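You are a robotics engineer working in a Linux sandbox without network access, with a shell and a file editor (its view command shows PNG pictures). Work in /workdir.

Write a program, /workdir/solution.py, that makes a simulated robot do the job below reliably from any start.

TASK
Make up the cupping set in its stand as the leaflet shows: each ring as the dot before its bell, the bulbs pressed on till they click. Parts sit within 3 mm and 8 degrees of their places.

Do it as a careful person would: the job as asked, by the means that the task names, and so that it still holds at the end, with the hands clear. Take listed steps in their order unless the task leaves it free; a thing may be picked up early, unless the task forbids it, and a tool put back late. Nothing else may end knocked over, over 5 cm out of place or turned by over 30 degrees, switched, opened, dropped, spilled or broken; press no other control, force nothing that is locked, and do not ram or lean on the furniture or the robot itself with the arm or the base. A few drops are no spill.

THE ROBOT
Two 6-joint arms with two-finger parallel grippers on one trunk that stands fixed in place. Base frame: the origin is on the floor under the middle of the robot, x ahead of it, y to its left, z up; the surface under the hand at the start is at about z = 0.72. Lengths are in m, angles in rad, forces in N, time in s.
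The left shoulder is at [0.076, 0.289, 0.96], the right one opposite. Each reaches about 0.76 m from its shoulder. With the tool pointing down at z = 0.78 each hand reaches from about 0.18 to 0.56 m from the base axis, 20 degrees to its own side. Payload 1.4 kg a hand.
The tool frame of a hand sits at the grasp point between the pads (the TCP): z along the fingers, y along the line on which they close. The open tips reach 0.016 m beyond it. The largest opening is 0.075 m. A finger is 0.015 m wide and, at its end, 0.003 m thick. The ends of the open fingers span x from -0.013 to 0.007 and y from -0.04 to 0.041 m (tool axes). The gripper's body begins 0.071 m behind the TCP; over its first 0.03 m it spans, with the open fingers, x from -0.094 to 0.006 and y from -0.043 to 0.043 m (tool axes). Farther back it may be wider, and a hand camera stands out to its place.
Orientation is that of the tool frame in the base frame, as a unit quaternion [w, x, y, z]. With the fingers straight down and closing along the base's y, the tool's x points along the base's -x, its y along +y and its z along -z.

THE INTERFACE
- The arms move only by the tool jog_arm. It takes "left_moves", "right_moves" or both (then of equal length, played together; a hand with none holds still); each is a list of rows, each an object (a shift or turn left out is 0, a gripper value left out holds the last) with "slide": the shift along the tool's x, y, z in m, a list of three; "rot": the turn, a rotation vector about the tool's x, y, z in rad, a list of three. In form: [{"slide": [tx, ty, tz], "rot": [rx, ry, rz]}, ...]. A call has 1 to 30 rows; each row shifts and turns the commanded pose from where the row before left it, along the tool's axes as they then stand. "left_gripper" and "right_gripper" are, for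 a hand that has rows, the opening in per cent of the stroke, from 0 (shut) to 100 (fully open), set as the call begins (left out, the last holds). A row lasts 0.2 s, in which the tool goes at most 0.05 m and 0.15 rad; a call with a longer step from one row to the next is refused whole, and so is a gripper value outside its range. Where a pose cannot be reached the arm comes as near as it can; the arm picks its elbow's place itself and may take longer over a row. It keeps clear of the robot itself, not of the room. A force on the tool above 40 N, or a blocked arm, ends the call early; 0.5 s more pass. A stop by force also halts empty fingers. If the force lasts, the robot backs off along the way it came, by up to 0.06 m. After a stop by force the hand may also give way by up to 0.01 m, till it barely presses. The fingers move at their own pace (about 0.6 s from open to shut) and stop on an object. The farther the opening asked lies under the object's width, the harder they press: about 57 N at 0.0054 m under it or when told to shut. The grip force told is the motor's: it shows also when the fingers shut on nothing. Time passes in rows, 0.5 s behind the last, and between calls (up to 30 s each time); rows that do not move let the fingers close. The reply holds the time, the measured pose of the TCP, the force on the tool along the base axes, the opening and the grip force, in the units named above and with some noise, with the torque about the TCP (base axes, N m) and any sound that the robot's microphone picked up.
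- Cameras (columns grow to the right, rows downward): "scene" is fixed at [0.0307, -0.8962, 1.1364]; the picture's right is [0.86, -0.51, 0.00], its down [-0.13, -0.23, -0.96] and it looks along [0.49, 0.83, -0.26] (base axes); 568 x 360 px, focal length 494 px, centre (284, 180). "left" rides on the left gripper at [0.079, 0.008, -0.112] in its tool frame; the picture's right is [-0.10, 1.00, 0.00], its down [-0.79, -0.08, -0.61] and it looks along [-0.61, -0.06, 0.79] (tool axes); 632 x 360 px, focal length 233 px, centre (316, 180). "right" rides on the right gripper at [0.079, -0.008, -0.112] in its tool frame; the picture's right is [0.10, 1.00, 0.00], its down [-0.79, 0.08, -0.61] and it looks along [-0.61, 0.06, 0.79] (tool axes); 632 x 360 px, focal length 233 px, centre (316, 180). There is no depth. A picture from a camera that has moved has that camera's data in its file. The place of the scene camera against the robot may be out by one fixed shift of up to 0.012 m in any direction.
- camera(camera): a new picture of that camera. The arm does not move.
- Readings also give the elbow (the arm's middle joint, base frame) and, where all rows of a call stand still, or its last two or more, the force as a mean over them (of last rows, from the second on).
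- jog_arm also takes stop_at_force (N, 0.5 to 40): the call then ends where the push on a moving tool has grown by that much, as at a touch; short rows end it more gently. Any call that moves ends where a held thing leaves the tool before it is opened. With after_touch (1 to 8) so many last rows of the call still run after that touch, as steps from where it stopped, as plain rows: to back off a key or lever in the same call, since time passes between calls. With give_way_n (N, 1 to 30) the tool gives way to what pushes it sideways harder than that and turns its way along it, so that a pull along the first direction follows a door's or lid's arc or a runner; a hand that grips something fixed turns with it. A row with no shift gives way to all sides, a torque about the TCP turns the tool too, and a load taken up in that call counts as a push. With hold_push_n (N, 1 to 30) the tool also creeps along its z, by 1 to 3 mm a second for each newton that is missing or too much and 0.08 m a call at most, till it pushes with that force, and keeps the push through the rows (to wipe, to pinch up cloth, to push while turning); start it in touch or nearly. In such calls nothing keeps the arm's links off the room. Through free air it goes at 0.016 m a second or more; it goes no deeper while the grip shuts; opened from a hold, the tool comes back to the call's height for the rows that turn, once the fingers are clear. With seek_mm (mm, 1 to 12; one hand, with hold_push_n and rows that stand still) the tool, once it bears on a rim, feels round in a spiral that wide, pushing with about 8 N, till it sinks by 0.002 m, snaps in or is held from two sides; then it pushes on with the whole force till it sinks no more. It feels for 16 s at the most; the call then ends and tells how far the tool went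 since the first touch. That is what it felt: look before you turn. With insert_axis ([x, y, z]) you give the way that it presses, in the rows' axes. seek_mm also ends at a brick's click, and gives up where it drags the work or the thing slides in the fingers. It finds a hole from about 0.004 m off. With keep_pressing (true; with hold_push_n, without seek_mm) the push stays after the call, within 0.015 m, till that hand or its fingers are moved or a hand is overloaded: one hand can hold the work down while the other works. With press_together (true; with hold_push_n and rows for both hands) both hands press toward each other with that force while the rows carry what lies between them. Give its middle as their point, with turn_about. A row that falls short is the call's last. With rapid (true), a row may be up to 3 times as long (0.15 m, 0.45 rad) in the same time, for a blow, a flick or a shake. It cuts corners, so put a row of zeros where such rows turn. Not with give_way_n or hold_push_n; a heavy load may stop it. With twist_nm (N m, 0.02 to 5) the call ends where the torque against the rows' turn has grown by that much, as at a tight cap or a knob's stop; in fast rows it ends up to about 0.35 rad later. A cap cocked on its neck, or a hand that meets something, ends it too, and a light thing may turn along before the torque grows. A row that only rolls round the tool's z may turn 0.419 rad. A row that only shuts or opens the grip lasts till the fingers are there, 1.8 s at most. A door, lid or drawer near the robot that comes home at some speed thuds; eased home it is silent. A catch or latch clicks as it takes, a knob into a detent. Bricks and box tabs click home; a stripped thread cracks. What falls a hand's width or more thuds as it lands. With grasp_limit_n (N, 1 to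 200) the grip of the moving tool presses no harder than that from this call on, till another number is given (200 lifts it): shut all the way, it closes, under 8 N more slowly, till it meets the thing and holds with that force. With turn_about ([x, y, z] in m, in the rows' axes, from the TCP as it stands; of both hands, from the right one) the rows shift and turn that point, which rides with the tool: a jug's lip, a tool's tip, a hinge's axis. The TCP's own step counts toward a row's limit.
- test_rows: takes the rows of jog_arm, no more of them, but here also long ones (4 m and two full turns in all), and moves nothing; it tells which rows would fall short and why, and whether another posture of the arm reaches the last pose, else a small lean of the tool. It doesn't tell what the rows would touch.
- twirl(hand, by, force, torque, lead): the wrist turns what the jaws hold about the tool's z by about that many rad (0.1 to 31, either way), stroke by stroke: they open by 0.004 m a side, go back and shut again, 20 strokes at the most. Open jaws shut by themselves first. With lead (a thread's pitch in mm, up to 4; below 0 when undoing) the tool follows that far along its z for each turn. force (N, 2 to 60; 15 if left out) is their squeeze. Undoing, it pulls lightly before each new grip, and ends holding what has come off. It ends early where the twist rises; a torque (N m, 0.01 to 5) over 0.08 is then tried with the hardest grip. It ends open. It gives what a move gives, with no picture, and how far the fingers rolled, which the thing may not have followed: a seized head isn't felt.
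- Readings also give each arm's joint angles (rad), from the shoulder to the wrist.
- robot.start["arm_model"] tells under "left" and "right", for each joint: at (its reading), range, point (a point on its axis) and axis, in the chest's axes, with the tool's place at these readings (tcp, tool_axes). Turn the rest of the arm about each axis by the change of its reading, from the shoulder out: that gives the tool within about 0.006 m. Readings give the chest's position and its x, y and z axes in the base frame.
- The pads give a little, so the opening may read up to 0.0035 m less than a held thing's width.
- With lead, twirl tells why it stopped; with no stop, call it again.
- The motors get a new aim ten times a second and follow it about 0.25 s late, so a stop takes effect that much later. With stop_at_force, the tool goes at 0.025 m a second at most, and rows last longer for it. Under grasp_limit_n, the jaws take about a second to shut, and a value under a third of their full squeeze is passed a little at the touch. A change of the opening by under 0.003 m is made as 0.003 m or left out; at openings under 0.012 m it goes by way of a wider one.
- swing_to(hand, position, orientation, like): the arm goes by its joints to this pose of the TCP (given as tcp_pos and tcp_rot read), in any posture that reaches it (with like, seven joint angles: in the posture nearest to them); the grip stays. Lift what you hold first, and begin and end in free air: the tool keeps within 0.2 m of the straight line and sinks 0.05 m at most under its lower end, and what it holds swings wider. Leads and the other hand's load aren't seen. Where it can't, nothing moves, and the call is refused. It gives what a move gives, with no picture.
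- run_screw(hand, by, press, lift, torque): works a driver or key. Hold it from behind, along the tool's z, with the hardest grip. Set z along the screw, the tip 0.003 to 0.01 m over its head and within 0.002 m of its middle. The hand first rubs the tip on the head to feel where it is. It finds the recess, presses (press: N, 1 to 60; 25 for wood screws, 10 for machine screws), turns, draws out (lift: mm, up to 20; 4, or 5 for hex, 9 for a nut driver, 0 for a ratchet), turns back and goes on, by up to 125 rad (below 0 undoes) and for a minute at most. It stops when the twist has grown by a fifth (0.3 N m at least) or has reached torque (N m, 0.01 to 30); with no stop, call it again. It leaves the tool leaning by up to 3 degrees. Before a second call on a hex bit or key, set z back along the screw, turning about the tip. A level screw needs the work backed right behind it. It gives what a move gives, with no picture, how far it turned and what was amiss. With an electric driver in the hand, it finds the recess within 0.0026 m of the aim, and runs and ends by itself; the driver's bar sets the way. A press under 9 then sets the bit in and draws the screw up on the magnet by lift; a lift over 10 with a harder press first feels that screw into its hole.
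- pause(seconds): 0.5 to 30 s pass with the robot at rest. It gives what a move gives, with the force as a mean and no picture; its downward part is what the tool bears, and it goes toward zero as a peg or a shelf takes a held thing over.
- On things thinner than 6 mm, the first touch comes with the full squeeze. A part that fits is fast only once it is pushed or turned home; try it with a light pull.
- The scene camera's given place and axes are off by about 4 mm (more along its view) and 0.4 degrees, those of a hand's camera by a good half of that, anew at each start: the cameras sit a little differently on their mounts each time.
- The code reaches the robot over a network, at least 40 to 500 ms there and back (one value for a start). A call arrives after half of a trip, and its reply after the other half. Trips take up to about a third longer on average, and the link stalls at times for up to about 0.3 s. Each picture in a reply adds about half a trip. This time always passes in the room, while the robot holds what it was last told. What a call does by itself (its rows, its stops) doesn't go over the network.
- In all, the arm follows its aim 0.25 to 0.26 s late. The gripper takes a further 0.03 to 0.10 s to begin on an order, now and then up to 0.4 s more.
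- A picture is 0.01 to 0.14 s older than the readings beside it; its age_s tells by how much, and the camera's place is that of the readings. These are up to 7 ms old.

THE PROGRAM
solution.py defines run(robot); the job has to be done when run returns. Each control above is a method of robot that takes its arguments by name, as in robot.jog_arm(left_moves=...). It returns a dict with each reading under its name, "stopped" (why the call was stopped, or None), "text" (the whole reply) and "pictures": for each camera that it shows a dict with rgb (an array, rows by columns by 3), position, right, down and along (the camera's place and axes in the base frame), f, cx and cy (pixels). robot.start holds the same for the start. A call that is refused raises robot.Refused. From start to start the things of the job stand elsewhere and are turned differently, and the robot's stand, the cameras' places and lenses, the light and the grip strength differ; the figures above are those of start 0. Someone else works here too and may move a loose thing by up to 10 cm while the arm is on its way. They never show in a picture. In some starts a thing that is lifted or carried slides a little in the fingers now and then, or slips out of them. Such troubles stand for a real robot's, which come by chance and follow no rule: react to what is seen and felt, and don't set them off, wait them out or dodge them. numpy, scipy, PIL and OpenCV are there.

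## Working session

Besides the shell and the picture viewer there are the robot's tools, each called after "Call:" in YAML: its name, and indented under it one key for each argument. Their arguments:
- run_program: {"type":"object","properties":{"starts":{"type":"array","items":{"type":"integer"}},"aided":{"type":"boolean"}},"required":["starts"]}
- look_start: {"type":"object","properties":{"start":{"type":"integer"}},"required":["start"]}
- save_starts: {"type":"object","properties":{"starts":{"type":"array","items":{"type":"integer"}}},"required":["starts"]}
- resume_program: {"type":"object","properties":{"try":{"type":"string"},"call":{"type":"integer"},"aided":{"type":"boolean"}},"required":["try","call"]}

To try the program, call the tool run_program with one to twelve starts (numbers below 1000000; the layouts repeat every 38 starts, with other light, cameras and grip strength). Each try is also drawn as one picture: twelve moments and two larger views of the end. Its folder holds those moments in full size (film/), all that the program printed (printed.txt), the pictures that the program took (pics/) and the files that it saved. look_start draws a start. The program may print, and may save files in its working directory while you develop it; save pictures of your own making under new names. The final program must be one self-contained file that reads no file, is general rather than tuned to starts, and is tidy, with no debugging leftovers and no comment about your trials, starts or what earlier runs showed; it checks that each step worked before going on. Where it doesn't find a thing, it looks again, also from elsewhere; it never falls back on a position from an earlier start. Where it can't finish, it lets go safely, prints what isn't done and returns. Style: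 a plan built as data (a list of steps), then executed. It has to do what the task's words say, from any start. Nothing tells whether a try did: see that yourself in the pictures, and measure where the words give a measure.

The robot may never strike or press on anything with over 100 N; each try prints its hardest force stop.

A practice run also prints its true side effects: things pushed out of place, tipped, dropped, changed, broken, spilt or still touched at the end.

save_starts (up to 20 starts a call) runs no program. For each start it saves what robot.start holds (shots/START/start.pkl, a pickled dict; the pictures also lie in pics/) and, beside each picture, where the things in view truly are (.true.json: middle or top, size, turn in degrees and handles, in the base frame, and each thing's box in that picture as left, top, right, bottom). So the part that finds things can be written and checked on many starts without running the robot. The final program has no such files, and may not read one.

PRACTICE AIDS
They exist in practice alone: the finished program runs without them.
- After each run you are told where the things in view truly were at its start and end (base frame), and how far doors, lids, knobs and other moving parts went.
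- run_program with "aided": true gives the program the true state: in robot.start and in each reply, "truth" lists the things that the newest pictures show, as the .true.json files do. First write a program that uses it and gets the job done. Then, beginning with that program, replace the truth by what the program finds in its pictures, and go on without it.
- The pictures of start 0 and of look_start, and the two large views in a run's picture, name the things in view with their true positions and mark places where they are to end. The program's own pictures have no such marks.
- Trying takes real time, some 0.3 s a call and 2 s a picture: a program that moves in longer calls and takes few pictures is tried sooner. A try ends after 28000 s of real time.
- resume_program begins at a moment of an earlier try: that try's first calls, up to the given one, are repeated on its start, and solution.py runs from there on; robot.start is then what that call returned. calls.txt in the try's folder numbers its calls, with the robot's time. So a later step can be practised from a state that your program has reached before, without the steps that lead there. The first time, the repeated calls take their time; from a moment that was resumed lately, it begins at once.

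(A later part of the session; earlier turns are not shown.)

```bash
cd /workdir && cmp solution.py final_043.py && echo same && wc solution.py && ls && cat z1.py sv.py z8.py z11.py z14.py
```

```text
same
  2161  13848 107468 solution.py
__pycache__
ba.py
build.py
c1.py
c2.py
c3.py
c4.py
c5.py
c6.py
c7.py
dbg.py
dev.py
e19.py
e20.py
e22.py
e24.py
e27.py
e30.py
e31.py
e32.py
e33.py
e40.py
e41.py
e42.py
e43.py
e44.py
e45.py
ed.py
exp.py
final.py
final_029.py
final_031.py
final_033.py
final_036.py
final_037.py
final_041.py
final_043.py
fing.py
g1.py
g2.py
g3.py
g4.py
g5.py
g6.py
g7.py
h1.py
h10.py
h11.py
h12.py
h13.py
h13b.py
h2.py
h3.py
h4.py
h5.py
h6.py
h7.py
h8.py
h9.py
k1.py
k2.py
kin.py
kin0.py
l1.py
l2.py
l3.py
lay.py
lint.py
lw.py
main.py
mont.py
p0.py
p1.py
p2.py
pics
plot.py
pm.py
r1.py
r2.py
r3.py
replay.py
rp.py
runs
s1.py
s2.py
s3.py
s4.py
shots
sim.py
solution.py
solution_wrapper.py
src
src_013
src_020
src_021
src_023
src_025
src_026
src_028
src_030
src_031
src_032
src_033
src_034
src_036
src_037
src_041
src_043
start0
sv.py
t1.py
t10.py
t11.py
t12.py
t13.py
t14.py
t15.py
t16.py
t17.py
t17b.py
t18.py
t2.py
t3.py
t4.py
t5.py
t6.py
t7.py
t8.py
t9.py
tmp
tr.py
trk0.py
up.py
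v.py
w1.py
y1.py
y10.py
y11.py
y12.py
y13.py
y14.py
y15.py
y16.py
y17.py
y18.py
y19.py
y2.py
y20.py
y21.py
y22.py
y22b.py
y23.py
y23b.py
y24.py
y25.py
y26.py
y27.py
y3.py
y4.py
y5.py
y6.py
y7.py
y7b.py
y8.py
y9.py
z1.py
z10.py
z11.py
z12.py
z13.py
z14.py
z15.py
z16.py
z2.py
z3.py
z4.py
z5.py
z6.py
z7.py
z8.py
z9.py
import sys,glob,json,os
import numpy as np, cv2
from PIL import Image, ImageDraw
run=sys.argv[1]; starts=sys.argv[2:]
tiles=[]
for s in starts:
    fs=sorted(glob.glob(f'runs/{run}_start{s}/pics/*.png'), key=lambda f:int(os.path.basename(f).split('_')[0]))[-2:]
    for f in fs:
        im=np.array(Image.open(f).convert('RGB')).astype(float)
        r,g,b=im[...,0]+5,im[...,1]+5,im[...,2]+5
        m=((np.log(r/g)>.3)&(np.log(g/b)<.12)&(r>90)).astype(np.uint8)
        m=cv2.morphologyEx(m,cv2.MORPH_OPEN,np.ones((9,9),np.uint8))
        ys,xs=np.nonzero(m)
        cx,cy=(np.median(xs),np.median(ys)) if len(xs) else (316,120)
        x0=int(np.clip(cx-150,0,632-300)); y0=int(np.clip(cy-110,0,360-170))
        t=Image.open(f).convert('RGB').crop((x0,y0,x0+300,y0+170)).resize((660,374),Image.LANCZOS)
        ImageDraw.Draw(t).text((4,4),s+' '+os.path.basename(f),fill=(255,0,0))
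        tiles.append(t)
W=Image.new('RGB',(1320,374*((len(tiles)+1)//2)))
for k,t in enumerate(tiles): W.paste(t,(660*(k%2),374*(k//2)))
W.save('tmp/a.png')
"""sv.py RUN.. : call ranges of the surveys in an unaided run"""
import sys
for run in sys.argv[1:]:
    L=[l.split() for l in open(f'runs/{run}/calls.txt')]
    cams=[(int(l[0]),float(l[1])) for l in L if l[3]=='camera']
    out=[];cur=[]
    for a,b in zip(cams,cams[1:]):
        if b[1]-a[1]>3.2 and b[0]-a[0]<=4: cur.append(b)
        else:
            if len(cur)>=9: out.append((cur[0],cur[-1]))
            cur=[]
    if len(cur)>=9: out.append((cur[0],cur[-1]))
    print(run,out)
"""z8.py cols scale RUN:from-to[,from-to].. : crops at the fingers for several ranges"""
import sys,glob
from PIL import Image, ImageDraw
cols=int(sys.argv[1]);s=float(sys.argv[2]);sel=[]
for arg in sys.argv[3:]:
    run,rs=arg.split(':')
    calls=[int(l.split()[0]) for l in open(f'runs/{run}/calls.txt') if 'camera' in l]
    pics=sorted([p for p in glob.glob(f'runs/{run}/pics/*.png') if '/000_' not in p],key=lambda p:int(p.split('/')[-1].split('_')[0]))
    for r in rs.split(','):
        a,b=map(int,r.split('-'));sel+=[(run[-3:]+' '+str(c),p) for c,p in zip(calls,pics) if a<=c<=b]
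w,h=int(130*s),int(140*s)
W=Image.new('RGB',(w*cols,h*((len(sel)+cols-1)//cols)))
for k,(c,p) in enumerate(sel):
    t=Image.open(p).convert('RGB').crop((252,55,382,195)).resize((w,h),Image.LANCZOS)
    ImageDraw.Draw(t).text((4,4),c,fill=(255,0,0)); W.paste(t,(w*(k%cols),h*(k//cols)))
W.save('tmp/a.png'); print(len(sel))
"""z8.py cols scale RUN:from-to[,from-to].. : crops at the fingers for several ranges"""
import sys,glob
from PIL import Image, ImageDraw
cols=int(sys.argv[1]);s=float(sys.argv[2]);sel=[]
for arg in sys.argv[3:]:
    run,rs=arg.split(':')
    calls=[int(l.split()[0]) for l in open(f'runs/{run}/calls.txt') if 'camera' in l]
    pics=sorted([p for p in glob.glob(f'runs/{run}/pics/*.png') if '/000_' not in p],key=lambda p:int(p.split('/')[-1].split('_')[0]))
    for r in rs.split(','):
        a,b=map(int,r.split('-'));sel+=[(run[-3:]+' '+str(c),p) for c,p in zip(calls,pics) if a<=c<=b]
w,h=int(130*s),int(140*s)
W=Image.new('RGB',(w*cols,h*((len(sel)+cols-1)//cols)))
for k,(c,p) in enumerate(sel):
    t=Image.open(p).convert('RGB').crop((252,125,382,265)).resize((w,h),Image.LANCZOS)
    ImageDraw.Draw(t).text((4,4),c,fill=(255,0,0)); W.paste(t,(w*(k%cols),h*(k//cols)))
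W.save('tmp/a.png'); print(len(sel))
"""z14.py cols scale RUN calls.. : whole pictures"""
import sys
from rp import pictures
from PIL import Image, ImageDraw
cols=int(sys.argv[1]);s=float(sys.argv[2]);P=dict(pictures(sys.argv[3]));sel=list(map(int,sys.argv[4:]))
X=0 if len(sys.argv[3])>40 else 116;w,h=int(632*s),int(260*s)
W=Image.new('RGB',(w*cols,h*((len(sel)+cols-1)//cols)))
for k,c in enumerate(sel):
    c=min(P,key=lambda x:abs(x-c))
    t=Image.open(P[c]).convert('RGB').crop((0,0,632,260)).resize((w,h),Image.LANCZOS)
    ImageDraw.Draw(t).text((4,4),str(c)+P[c].split('_')[-1][:1],fill=(255,0,0)); W.paste(t,(w*(k%cols),h*(k//cols)))
W.save('tmp/a.png')
```

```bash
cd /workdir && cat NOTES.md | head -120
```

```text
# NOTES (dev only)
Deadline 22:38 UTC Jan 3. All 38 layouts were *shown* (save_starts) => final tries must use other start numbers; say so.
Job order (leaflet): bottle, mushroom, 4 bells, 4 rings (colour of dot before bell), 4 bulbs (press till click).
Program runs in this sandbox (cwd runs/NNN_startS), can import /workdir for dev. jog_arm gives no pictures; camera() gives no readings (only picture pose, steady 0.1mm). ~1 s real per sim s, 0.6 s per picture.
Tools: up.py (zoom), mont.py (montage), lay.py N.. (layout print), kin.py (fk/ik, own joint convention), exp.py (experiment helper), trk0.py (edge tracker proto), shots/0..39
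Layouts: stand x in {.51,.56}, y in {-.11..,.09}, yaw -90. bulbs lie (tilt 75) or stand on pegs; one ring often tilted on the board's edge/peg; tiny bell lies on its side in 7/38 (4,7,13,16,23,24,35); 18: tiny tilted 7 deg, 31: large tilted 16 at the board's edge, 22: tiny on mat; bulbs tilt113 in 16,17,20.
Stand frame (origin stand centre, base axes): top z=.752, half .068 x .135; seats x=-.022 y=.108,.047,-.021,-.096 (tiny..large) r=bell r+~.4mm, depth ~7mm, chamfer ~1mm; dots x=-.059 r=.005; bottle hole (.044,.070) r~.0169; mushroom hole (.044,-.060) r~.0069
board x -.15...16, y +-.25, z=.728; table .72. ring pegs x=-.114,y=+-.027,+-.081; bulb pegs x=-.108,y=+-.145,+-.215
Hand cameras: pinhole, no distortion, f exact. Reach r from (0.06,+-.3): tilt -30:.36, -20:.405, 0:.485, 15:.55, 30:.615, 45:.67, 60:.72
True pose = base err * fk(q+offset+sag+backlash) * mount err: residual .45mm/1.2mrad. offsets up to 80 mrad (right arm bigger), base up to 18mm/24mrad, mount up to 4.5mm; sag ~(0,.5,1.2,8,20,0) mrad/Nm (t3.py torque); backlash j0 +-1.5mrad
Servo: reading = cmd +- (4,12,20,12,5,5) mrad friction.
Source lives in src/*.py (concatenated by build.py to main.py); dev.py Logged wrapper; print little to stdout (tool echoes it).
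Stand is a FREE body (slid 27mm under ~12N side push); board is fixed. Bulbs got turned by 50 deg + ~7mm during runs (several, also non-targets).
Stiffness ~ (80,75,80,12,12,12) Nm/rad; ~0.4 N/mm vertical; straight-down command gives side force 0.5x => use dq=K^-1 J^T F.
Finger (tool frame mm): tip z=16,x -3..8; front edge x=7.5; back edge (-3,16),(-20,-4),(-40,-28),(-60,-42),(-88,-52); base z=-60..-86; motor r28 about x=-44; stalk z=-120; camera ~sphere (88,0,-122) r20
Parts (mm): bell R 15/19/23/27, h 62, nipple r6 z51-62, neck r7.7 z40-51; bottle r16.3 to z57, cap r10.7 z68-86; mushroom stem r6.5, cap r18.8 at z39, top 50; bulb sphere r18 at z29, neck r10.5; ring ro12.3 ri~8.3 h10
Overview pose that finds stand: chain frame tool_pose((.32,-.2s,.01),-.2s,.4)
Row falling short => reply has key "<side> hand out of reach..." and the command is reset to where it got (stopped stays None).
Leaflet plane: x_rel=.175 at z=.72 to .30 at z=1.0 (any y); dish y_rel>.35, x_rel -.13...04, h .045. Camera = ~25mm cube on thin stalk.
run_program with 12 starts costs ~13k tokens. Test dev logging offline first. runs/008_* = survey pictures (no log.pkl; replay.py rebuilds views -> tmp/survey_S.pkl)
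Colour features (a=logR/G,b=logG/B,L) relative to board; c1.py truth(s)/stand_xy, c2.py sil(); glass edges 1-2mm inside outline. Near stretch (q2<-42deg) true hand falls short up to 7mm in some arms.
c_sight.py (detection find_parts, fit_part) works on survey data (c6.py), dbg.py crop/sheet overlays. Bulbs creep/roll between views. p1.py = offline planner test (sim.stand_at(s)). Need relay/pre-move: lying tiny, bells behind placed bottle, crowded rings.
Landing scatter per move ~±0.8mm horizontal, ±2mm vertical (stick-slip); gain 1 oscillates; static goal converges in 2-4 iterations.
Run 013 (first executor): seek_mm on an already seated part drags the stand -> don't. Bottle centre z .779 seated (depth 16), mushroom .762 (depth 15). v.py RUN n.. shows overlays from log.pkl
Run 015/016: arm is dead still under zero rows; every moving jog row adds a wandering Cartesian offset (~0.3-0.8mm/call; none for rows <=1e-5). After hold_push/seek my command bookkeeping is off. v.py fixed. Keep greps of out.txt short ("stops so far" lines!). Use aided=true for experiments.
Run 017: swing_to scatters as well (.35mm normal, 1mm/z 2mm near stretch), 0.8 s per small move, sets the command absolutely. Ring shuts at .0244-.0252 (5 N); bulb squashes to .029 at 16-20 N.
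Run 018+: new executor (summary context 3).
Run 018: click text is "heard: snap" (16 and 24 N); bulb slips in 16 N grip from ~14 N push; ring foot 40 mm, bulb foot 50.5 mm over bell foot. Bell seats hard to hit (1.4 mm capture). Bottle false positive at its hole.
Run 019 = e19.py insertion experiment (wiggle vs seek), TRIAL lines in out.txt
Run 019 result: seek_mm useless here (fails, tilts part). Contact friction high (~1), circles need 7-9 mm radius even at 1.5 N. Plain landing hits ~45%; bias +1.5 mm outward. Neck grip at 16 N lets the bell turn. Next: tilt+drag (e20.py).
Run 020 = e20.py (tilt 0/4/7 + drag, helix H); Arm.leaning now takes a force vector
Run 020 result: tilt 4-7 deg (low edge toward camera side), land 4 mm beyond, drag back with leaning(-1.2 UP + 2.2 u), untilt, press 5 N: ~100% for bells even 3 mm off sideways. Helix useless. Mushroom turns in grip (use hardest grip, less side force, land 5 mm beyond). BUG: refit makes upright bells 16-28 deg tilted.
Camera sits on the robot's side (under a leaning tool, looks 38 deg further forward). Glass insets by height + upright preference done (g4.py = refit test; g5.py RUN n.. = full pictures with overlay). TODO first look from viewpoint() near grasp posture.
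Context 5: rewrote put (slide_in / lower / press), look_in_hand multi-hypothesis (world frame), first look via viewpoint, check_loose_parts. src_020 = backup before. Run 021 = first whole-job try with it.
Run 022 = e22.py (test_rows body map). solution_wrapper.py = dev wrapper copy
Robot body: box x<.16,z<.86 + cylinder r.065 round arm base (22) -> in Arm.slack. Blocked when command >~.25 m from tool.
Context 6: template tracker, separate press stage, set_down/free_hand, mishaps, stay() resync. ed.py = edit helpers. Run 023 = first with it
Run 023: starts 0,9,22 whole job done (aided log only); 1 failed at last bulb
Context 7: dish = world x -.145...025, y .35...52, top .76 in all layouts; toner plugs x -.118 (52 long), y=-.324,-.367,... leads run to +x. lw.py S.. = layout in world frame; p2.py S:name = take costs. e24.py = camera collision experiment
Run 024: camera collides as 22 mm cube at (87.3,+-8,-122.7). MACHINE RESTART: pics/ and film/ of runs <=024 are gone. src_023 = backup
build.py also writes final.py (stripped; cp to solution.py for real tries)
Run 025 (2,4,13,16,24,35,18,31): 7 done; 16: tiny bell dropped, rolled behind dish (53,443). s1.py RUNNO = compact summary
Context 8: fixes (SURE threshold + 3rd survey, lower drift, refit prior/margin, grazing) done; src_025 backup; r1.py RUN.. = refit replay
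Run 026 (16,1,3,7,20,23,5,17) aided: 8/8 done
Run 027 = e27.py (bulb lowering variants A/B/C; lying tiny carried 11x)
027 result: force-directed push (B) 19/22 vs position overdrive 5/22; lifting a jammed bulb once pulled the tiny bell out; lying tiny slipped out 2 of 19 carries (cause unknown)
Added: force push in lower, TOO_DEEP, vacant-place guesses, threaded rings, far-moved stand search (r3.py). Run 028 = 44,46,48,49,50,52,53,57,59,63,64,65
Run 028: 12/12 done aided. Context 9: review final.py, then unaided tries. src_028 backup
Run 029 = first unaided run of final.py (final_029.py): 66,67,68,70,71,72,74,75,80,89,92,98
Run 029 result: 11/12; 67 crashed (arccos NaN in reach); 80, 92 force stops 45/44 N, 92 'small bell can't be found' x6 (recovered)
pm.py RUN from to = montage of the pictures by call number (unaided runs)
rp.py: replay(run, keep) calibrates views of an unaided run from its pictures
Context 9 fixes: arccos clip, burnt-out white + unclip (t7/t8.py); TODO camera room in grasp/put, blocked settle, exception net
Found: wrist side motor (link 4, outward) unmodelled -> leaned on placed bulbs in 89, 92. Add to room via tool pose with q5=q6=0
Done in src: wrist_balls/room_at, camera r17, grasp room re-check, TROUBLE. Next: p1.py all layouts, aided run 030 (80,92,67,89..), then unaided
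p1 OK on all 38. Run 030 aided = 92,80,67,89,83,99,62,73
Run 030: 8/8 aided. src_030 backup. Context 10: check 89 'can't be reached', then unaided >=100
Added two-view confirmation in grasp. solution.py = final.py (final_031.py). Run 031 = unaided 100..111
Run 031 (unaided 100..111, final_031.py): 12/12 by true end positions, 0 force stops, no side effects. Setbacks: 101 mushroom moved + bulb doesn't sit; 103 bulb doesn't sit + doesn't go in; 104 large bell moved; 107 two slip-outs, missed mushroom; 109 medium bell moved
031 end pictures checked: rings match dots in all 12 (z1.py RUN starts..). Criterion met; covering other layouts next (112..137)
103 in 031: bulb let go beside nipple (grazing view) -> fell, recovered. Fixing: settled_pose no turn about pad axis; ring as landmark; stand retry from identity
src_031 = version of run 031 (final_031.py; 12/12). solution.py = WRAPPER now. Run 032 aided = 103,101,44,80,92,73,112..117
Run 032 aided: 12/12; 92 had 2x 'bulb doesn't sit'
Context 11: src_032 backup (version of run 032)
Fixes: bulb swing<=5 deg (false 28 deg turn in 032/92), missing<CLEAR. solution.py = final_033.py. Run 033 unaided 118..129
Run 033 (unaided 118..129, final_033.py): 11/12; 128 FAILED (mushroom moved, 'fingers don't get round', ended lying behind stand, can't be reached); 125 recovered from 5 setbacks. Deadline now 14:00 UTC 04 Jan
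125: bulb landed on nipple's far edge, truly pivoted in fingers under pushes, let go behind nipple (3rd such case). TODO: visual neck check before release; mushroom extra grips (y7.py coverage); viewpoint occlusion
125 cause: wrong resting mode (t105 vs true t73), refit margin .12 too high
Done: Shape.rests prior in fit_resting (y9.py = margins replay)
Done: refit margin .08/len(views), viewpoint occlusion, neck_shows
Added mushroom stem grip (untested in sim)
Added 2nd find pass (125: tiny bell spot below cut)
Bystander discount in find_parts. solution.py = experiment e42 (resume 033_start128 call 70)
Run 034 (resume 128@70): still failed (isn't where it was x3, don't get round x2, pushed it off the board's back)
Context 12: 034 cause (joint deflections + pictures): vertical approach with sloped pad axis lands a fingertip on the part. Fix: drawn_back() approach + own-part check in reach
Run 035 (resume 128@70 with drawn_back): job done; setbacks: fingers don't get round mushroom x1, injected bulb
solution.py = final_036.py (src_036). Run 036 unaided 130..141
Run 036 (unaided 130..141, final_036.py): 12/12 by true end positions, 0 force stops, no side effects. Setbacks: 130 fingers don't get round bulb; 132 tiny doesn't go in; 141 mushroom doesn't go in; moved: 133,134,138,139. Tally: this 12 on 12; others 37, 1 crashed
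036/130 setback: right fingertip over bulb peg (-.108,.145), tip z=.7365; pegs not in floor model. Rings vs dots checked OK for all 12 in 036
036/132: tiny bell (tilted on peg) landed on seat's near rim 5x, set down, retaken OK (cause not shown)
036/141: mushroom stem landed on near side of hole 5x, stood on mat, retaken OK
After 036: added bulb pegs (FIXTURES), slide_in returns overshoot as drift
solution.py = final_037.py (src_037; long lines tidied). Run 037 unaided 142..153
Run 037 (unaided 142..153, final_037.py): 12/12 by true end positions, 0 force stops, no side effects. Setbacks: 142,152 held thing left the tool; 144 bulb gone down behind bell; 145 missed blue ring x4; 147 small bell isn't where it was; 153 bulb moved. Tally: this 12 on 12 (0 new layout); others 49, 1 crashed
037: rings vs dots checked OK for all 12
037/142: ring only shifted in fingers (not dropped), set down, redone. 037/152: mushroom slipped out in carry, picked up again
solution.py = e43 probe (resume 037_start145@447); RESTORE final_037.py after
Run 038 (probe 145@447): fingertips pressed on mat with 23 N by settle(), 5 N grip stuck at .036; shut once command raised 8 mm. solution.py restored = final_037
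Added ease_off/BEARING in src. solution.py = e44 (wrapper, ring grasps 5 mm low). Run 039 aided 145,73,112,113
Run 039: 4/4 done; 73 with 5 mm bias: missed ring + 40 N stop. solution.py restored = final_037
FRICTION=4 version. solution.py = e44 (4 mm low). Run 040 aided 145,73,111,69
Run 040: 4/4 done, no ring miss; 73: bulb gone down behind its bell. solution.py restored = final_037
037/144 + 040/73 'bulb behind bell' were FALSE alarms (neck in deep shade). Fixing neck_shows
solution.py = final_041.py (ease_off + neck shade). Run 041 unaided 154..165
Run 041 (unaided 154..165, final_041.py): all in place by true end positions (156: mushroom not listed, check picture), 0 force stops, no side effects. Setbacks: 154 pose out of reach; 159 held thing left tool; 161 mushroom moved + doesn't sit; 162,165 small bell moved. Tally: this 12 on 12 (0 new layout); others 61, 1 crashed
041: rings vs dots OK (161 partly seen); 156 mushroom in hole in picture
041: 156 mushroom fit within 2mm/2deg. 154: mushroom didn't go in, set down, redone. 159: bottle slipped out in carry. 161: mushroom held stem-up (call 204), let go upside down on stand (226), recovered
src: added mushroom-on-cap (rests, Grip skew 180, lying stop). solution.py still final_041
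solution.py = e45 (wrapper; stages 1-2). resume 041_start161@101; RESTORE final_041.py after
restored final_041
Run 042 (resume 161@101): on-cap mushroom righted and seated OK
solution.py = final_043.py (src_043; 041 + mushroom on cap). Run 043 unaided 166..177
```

```bash
cd /workdir && python z1.py 043 166 167 168 169 && cp tmp/a.png tmp/r1.png && python z1.py 043 170 171 172 173 && cp tmp/a.png tmp/r2.png && python z1.py 043 174 175 176 177 && cp tmp/a.png tmp/r3.png; python sv.py 043_start170 043_start176 043_start172 043_start167 043_start171
```

```text
043_start170 [((5, 12.6), (36, 129.5)), ((328, 568.3), (347, 626.0))]
043_start176 [((5, 12.8), (22, 56.9)), ((532, 870.1), (559, 949.0))]
043_start172 [((5, 10.8), (36, 125.5)), ((651, 1121.8), (670, 1179.2))]
043_start167 [((5, 14.2), (38, 136.8)), ((192, 384.1), (231, 512.7))]
043_start171 [((11, 26.3), (36, 122.2)), ((169, 310.4), (205, 428.4))]
```

View /workdir/tmp/r1.png

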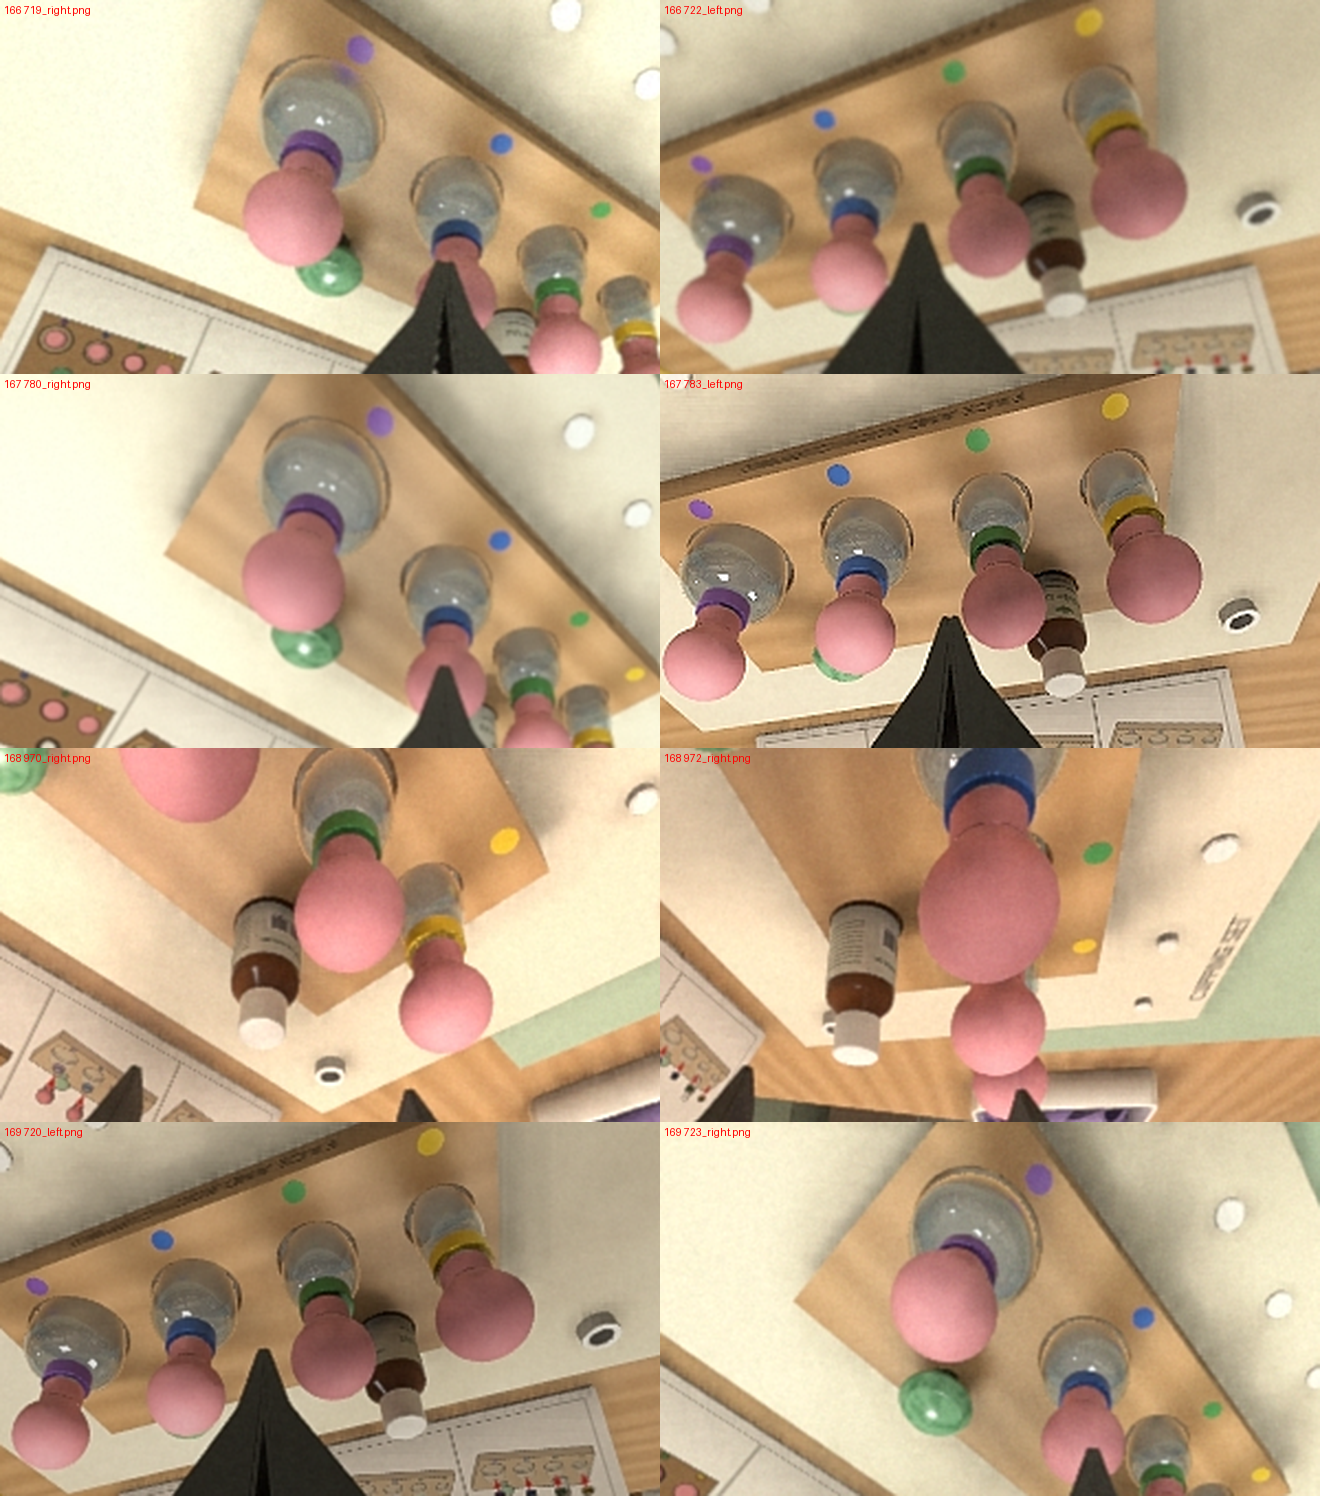

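View /workdir/tmp/r2.png

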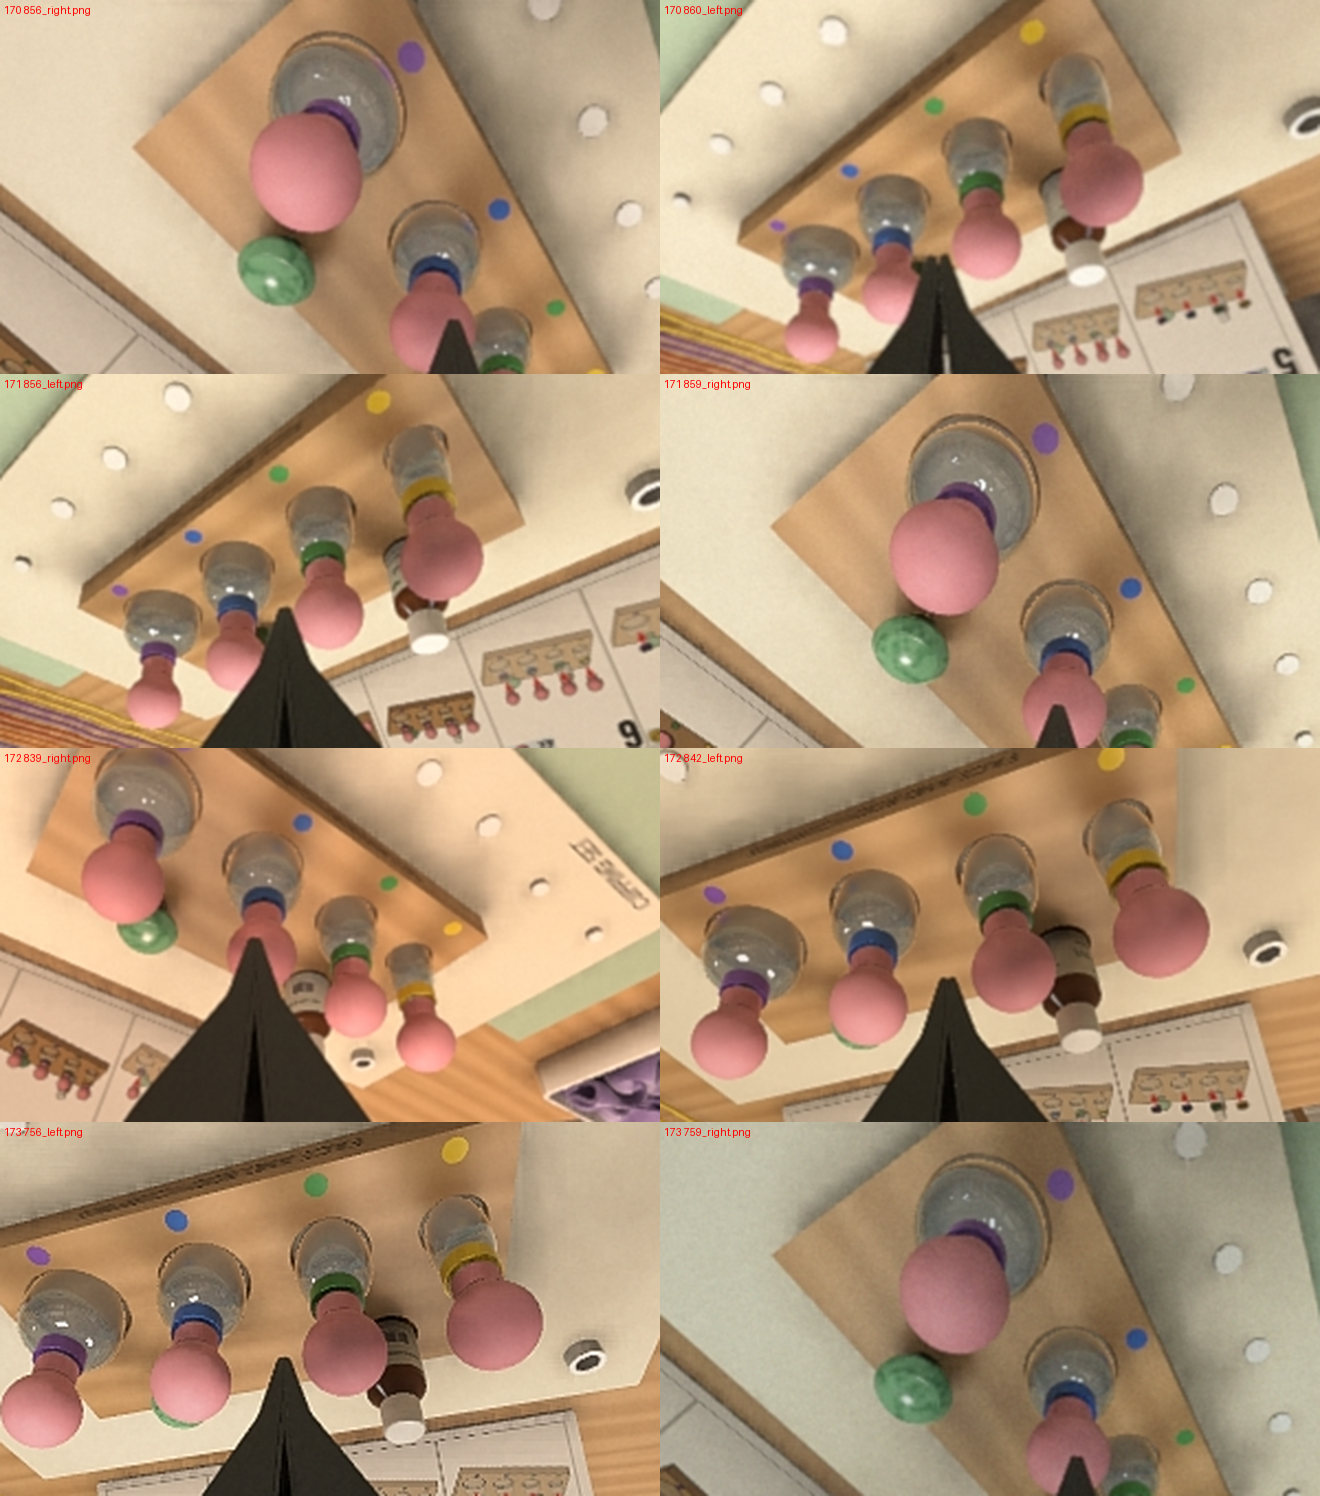

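View /workdir/tmp/r3.png

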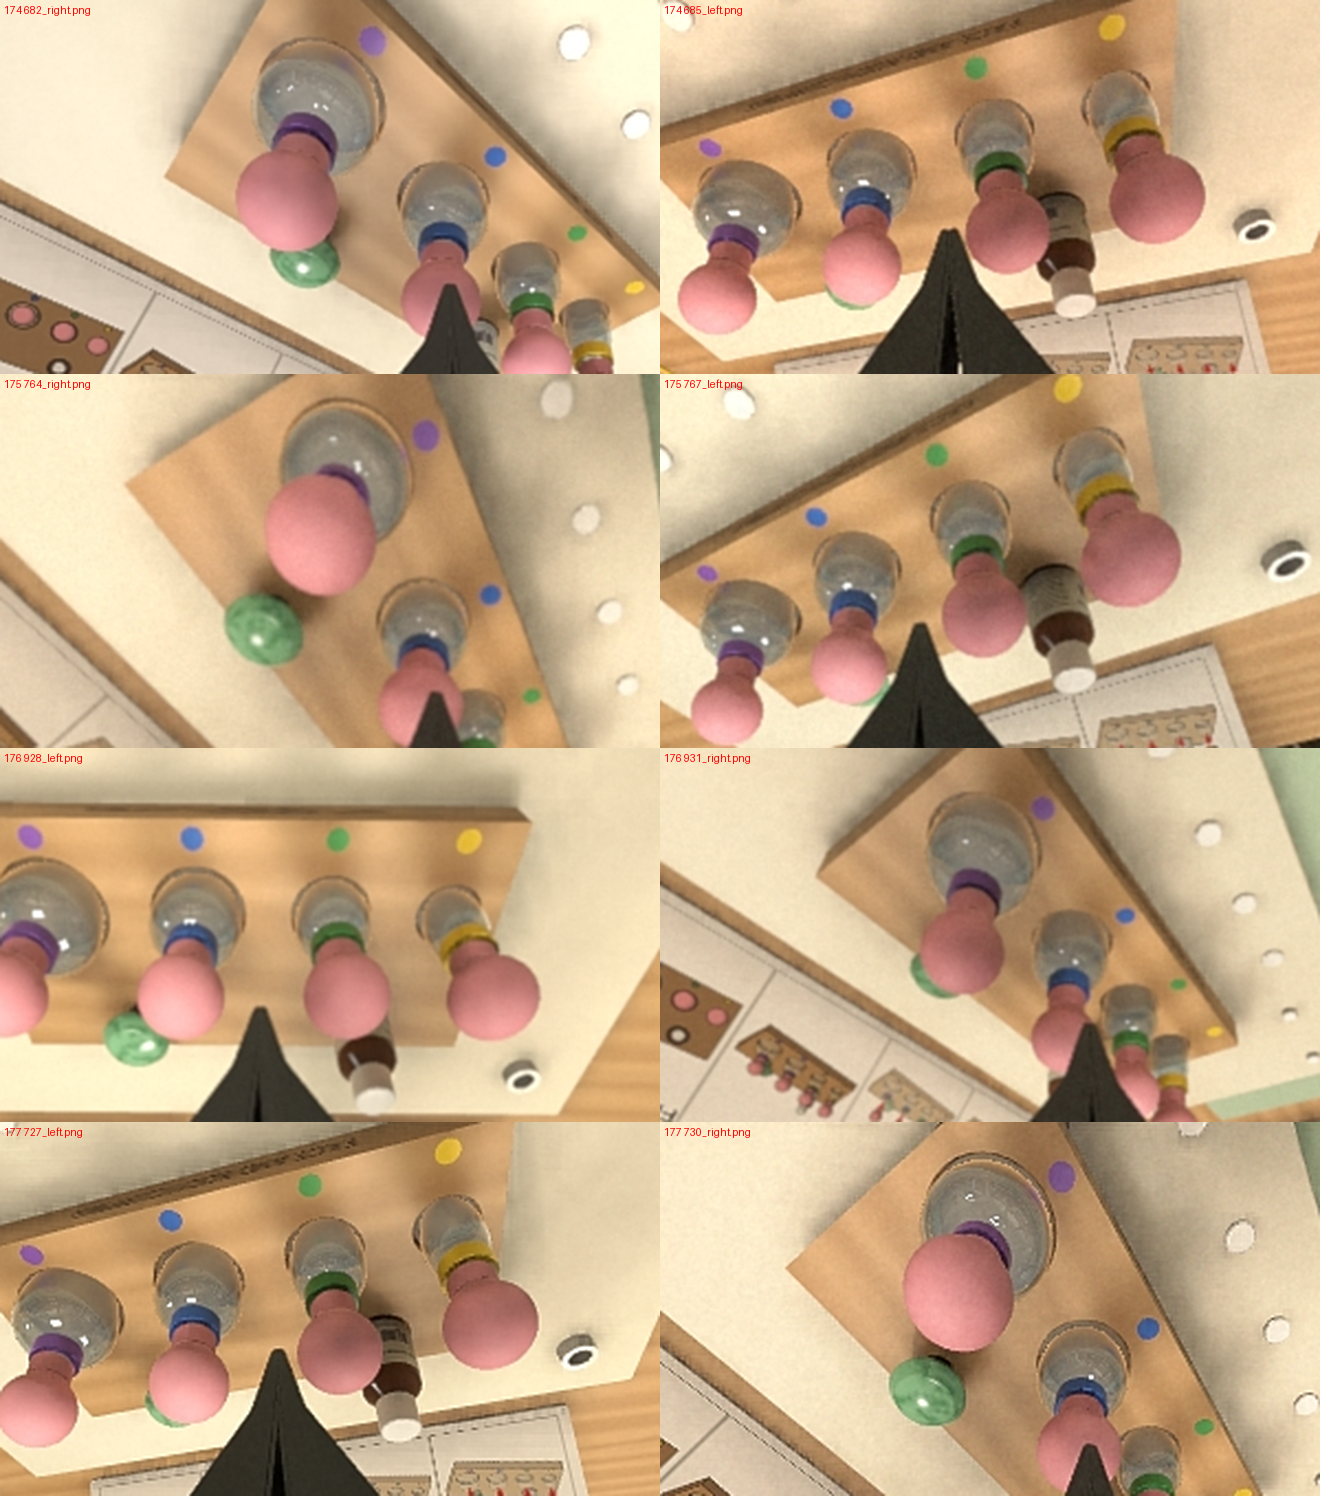

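```bash
cd /workdir && for s in 166 167 168 169 170 171 172 173 174 175 176 177; do echo "== $s"; cat runs/043_start$s/printed.txt | head -20; tail -1 runs/043_start$s/calls.txt | cut -c1-100; done; ls runs/043_start168 runs/043_start168/film
```

```text
== 166
672 1256.1 s jog_arm
== 167
setback: the small bell has been moved
728 1368.5 s jog_arm
== 168
917 1582.7 s jog_arm
== 169
670 1122.1 s jog_arm
== 170
setback: stopped in row 7 (right hand): the held thing left the tool; the commanded pose is now the measured one
804 1378.6 s jog_arm
== 171
setback: the small bell has been moved
808 1298.8 s jog_arm
== 172
setback: the bulb has gone down behind its bell
788 1407.9 s jog_arm
== 173
707 1093.5 s jog_arm
== 174
632 1180.0 s jog_arm
== 175
714 1331.5 s jog_arm
== 176
setback: stopped in row 7 (left hand): the held thing left the tool; the commanded pose is now the measured one
880 1439.7 s jog_arm
== 177
681 1058.1 s jog_arm
runs/043_start168:
calls.txt
film
film.png
pics
printed.txt
solution.py

runs/043_start168/film:
00_0s.png
01_43s.png
02_115s.png
03_174s.png
04_249s.png
05_355s.png
06_494s.png
07_710s.png
08_980s.png
09_1148s.png
10_1349s.png
11_1583s.png
```

```bash
cd /workdir; python sv.py 043_start168; tail -60 runs/043_start168/calls.txt | awk '{printf "%s:%s:%s ", $1,$2,$4}'; echo; python z14.py 2 1.05 043_start168 915 912 905 900 895 890 880 870
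```

```text
043_start168 [((5, 12.3), (36, 124.6))]
858:1469.5:jog_arm 859:1471.6:jog_arm 860:1474.4:jog_arm 861:1475.9:jog_arm 862:1477.4:jog_arm 863:1479.0:jog_arm 864:1482.1:jog_arm 865:1483.6:jog_arm 866:1485.1:jog_arm 867:1485.4:camera 868:1486.9:jog_arm 869:1490.5:jog_arm 870:1490.8:camera 871:1493.2:jog_arm 872:1494.5:jog_arm 873:1494.7:camera 874:1496.0:jog_arm 875:1497.2:jog_arm 876:1497.5:camera 877:1498.6:jog_arm 878:1500.7:jog_arm 879:1503.6:jog_arm 880:1505.3:jog_arm 881:1507.0:jog_arm 882:1508.7:jog_arm 883:1510.4:jog_arm 884:1514.3:jog_arm 885:1515.9:jog_arm 886:1517.6:jog_arm 887:1517.8:camera 888:1519.3:jog_arm 889:1524.8:jog_arm 890:1529.5:jog_arm 891:1529.7:camera 892:1532.9:jog_arm 893:1534.2:jog_arm 894:1534.4:camera 895:1535.7:jog_arm 896:1536.8:jog_arm 897:1537.0:camera 898:1538.3:jog_arm 899:1540.4:jog_arm 900:1543.8:jog_arm 901:1546.0:jog_arm 902:1547.7:jog_arm 903:1551.0:jog_arm 904:1552.5:jog_arm 905:1554.0:jog_arm 906:1554.2:camera 907:1555.7:jog_arm 908:1559.9:jog_arm 909:1560.1:camera 910:1565.6:jog_arm 911:1570.5:jog_arm 912:1570.7:camera 913:1573.3:jog_arm 914:1573.6:camera 915:1577.2:jog_arm 916:1577.5:camera 917:1582.7:jog_arm 
```

View /workdir/tmp/a.png

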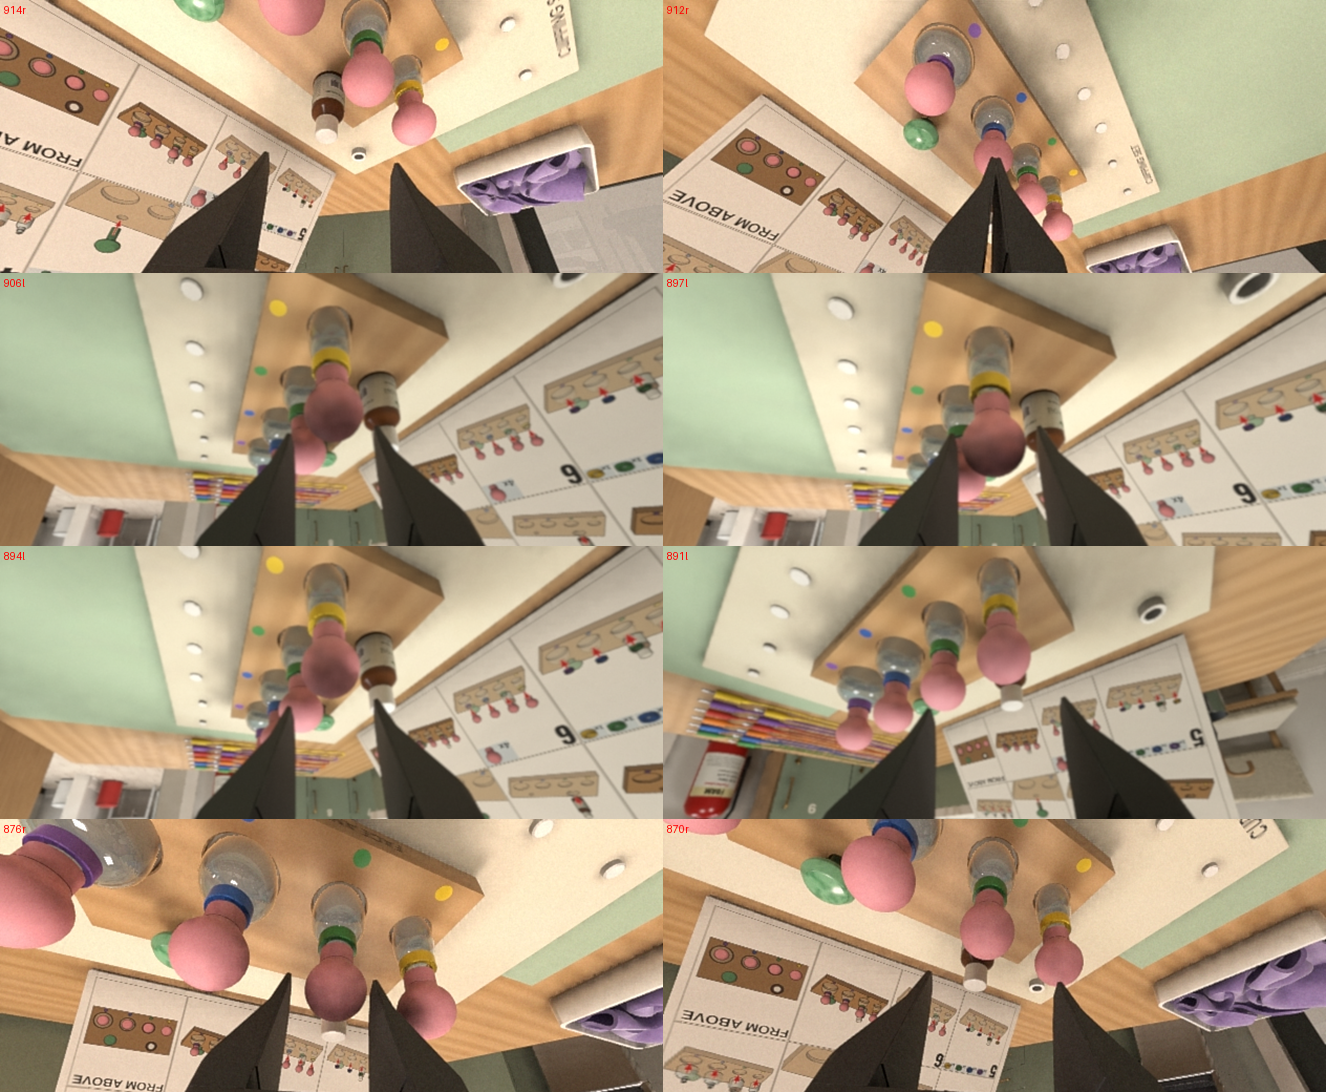

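```bash
cd /workdir; sed -n 305,332p runs/043_start170/calls.txt | awk '{printf "%s:%s:%s ", $1,$2,$4}'; echo; sed -n 510,535p runs/043_start176/calls.txt | awk '{printf "%s:%s:%s ", $1,$2,$4}'; echo; sed -n 590,655p runs/043_start172/calls.txt | awk '{printf "%s:%s:%s ", $1,$2,$4}'; echo; python z8.py 8 1.3 043_start170:290-330 043_start176:495-534
```

```text
305:525.1:camera 306:530.6:jog_arm 307:530.9:camera 308:536.0:jog_arm 309:537.4:jog_arm 310:537.6:camera 311:539.1:jog_arm 312:540.2:jog_arm 313:540.4:camera 314:541.6:jog_arm 315:542.7:jog_arm 316:545.0:jog_arm 317:545.2:camera 318:547.0:jog_arm 319:547.2:camera 320:550.1:jog_arm 321:551.1:swing_to 322:552.8:jog_arm 323:554.5:jog_arm 324:556.0:jog_arm 325:562.2:jog_arm 326:562.5:camera 327:568.0:jog_arm 328:568.3:camera 329:572.4:jog_arm 330:572.6:camera 331:579.5:jog_arm 332:579.8:camera 
510:845.1:jog_arm 511:845.1:camera 512:846.3:jog_arm 513:847.3:jog_arm 514:847.4:camera 515:848.6:jog_arm 516:849.4:jog_arm 517:850.8:jog_arm 518:852.0:jog_arm 519:852.1:camera 520:853.4:jog_arm 521:853.5:camera 522:854.4:jog_arm 523:855.8:jog_arm 524:857.1:jog_arm 525:857.2:camera 526:858.6:jog_arm 527:860.0:jog_arm 528:861.4:jog_arm 529:865.0:jog_arm 530:865.1:camera 531:870.0:jog_arm 532:870.1:camera 533:873.9:jog_arm 534:874.0:camera 535:880.7:jog_arm 
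590:1013.0:jog_arm 591:1015.9:jog_arm 592:1020.2:jog_arm 593:1020.4:camera 594:1027.5:jog_arm 595:1029.0:jog_arm 596:1030.3:jog_arm 597:1030.6:camera 598:1032.2:jog_arm 599:1033.3:jog_arm 600:1033.5:camera 601:1034.7:jog_arm 602:1037.8:jog_arm 603:1038.1:camera 604:1040.0:jog_arm 605:1040.3:camera 606:1047.3:jog_arm 607:1052.8:jog_arm 608:1053.1:camera 609:1055.1:jog_arm 610:1056.2:jog_arm 611:1056.4:camera 612:1057.8:jog_arm 613:1058.9:jog_arm 614:1060.4:jog_arm 615:1062.1:jog_arm 616:1062.4:camera 617:1064.8:jog_arm 618:1065.0:camera 619:1067.1:jog_arm 620:1067.3:camera 621:1069.1:jog_arm 622:1069.3:camera 623:1071.2:jog_arm 624:1073.0:jog_arm 625:1073.2:camera 626:1080.3:jog_arm 627:1085.6:jog_arm 628:1085.8:camera 629:1087.2:jog_arm 630:1088.3:jog_arm 631:1088.6:camera 632:1089.7:jog_arm 633:1090.8:jog_arm 634:1091.7:jog_arm 635:1093.2:jog_arm 636:1095.0:jog_arm 637:1095.2:camera 638:1097.3:jog_arm 639:1097.6:camera 640:1099.1:jog_arm 641:1100.6:jog_arm 642:1102.3:jog_arm 643:1102.6:camera 644:1104.1:jog_arm 645:1105.7:jog_arm 646:1107.2:jog_arm 647:1114.0:jog_arm 648:1115.5:jog_arm 649:1115.8:camera 650:1121.5:jog_arm 651:1121.8:camera 652:1125.7:jog_arm 653:1126.0:camera 654:1131.7:jog_arm 655:1131.9:camera 
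25
```

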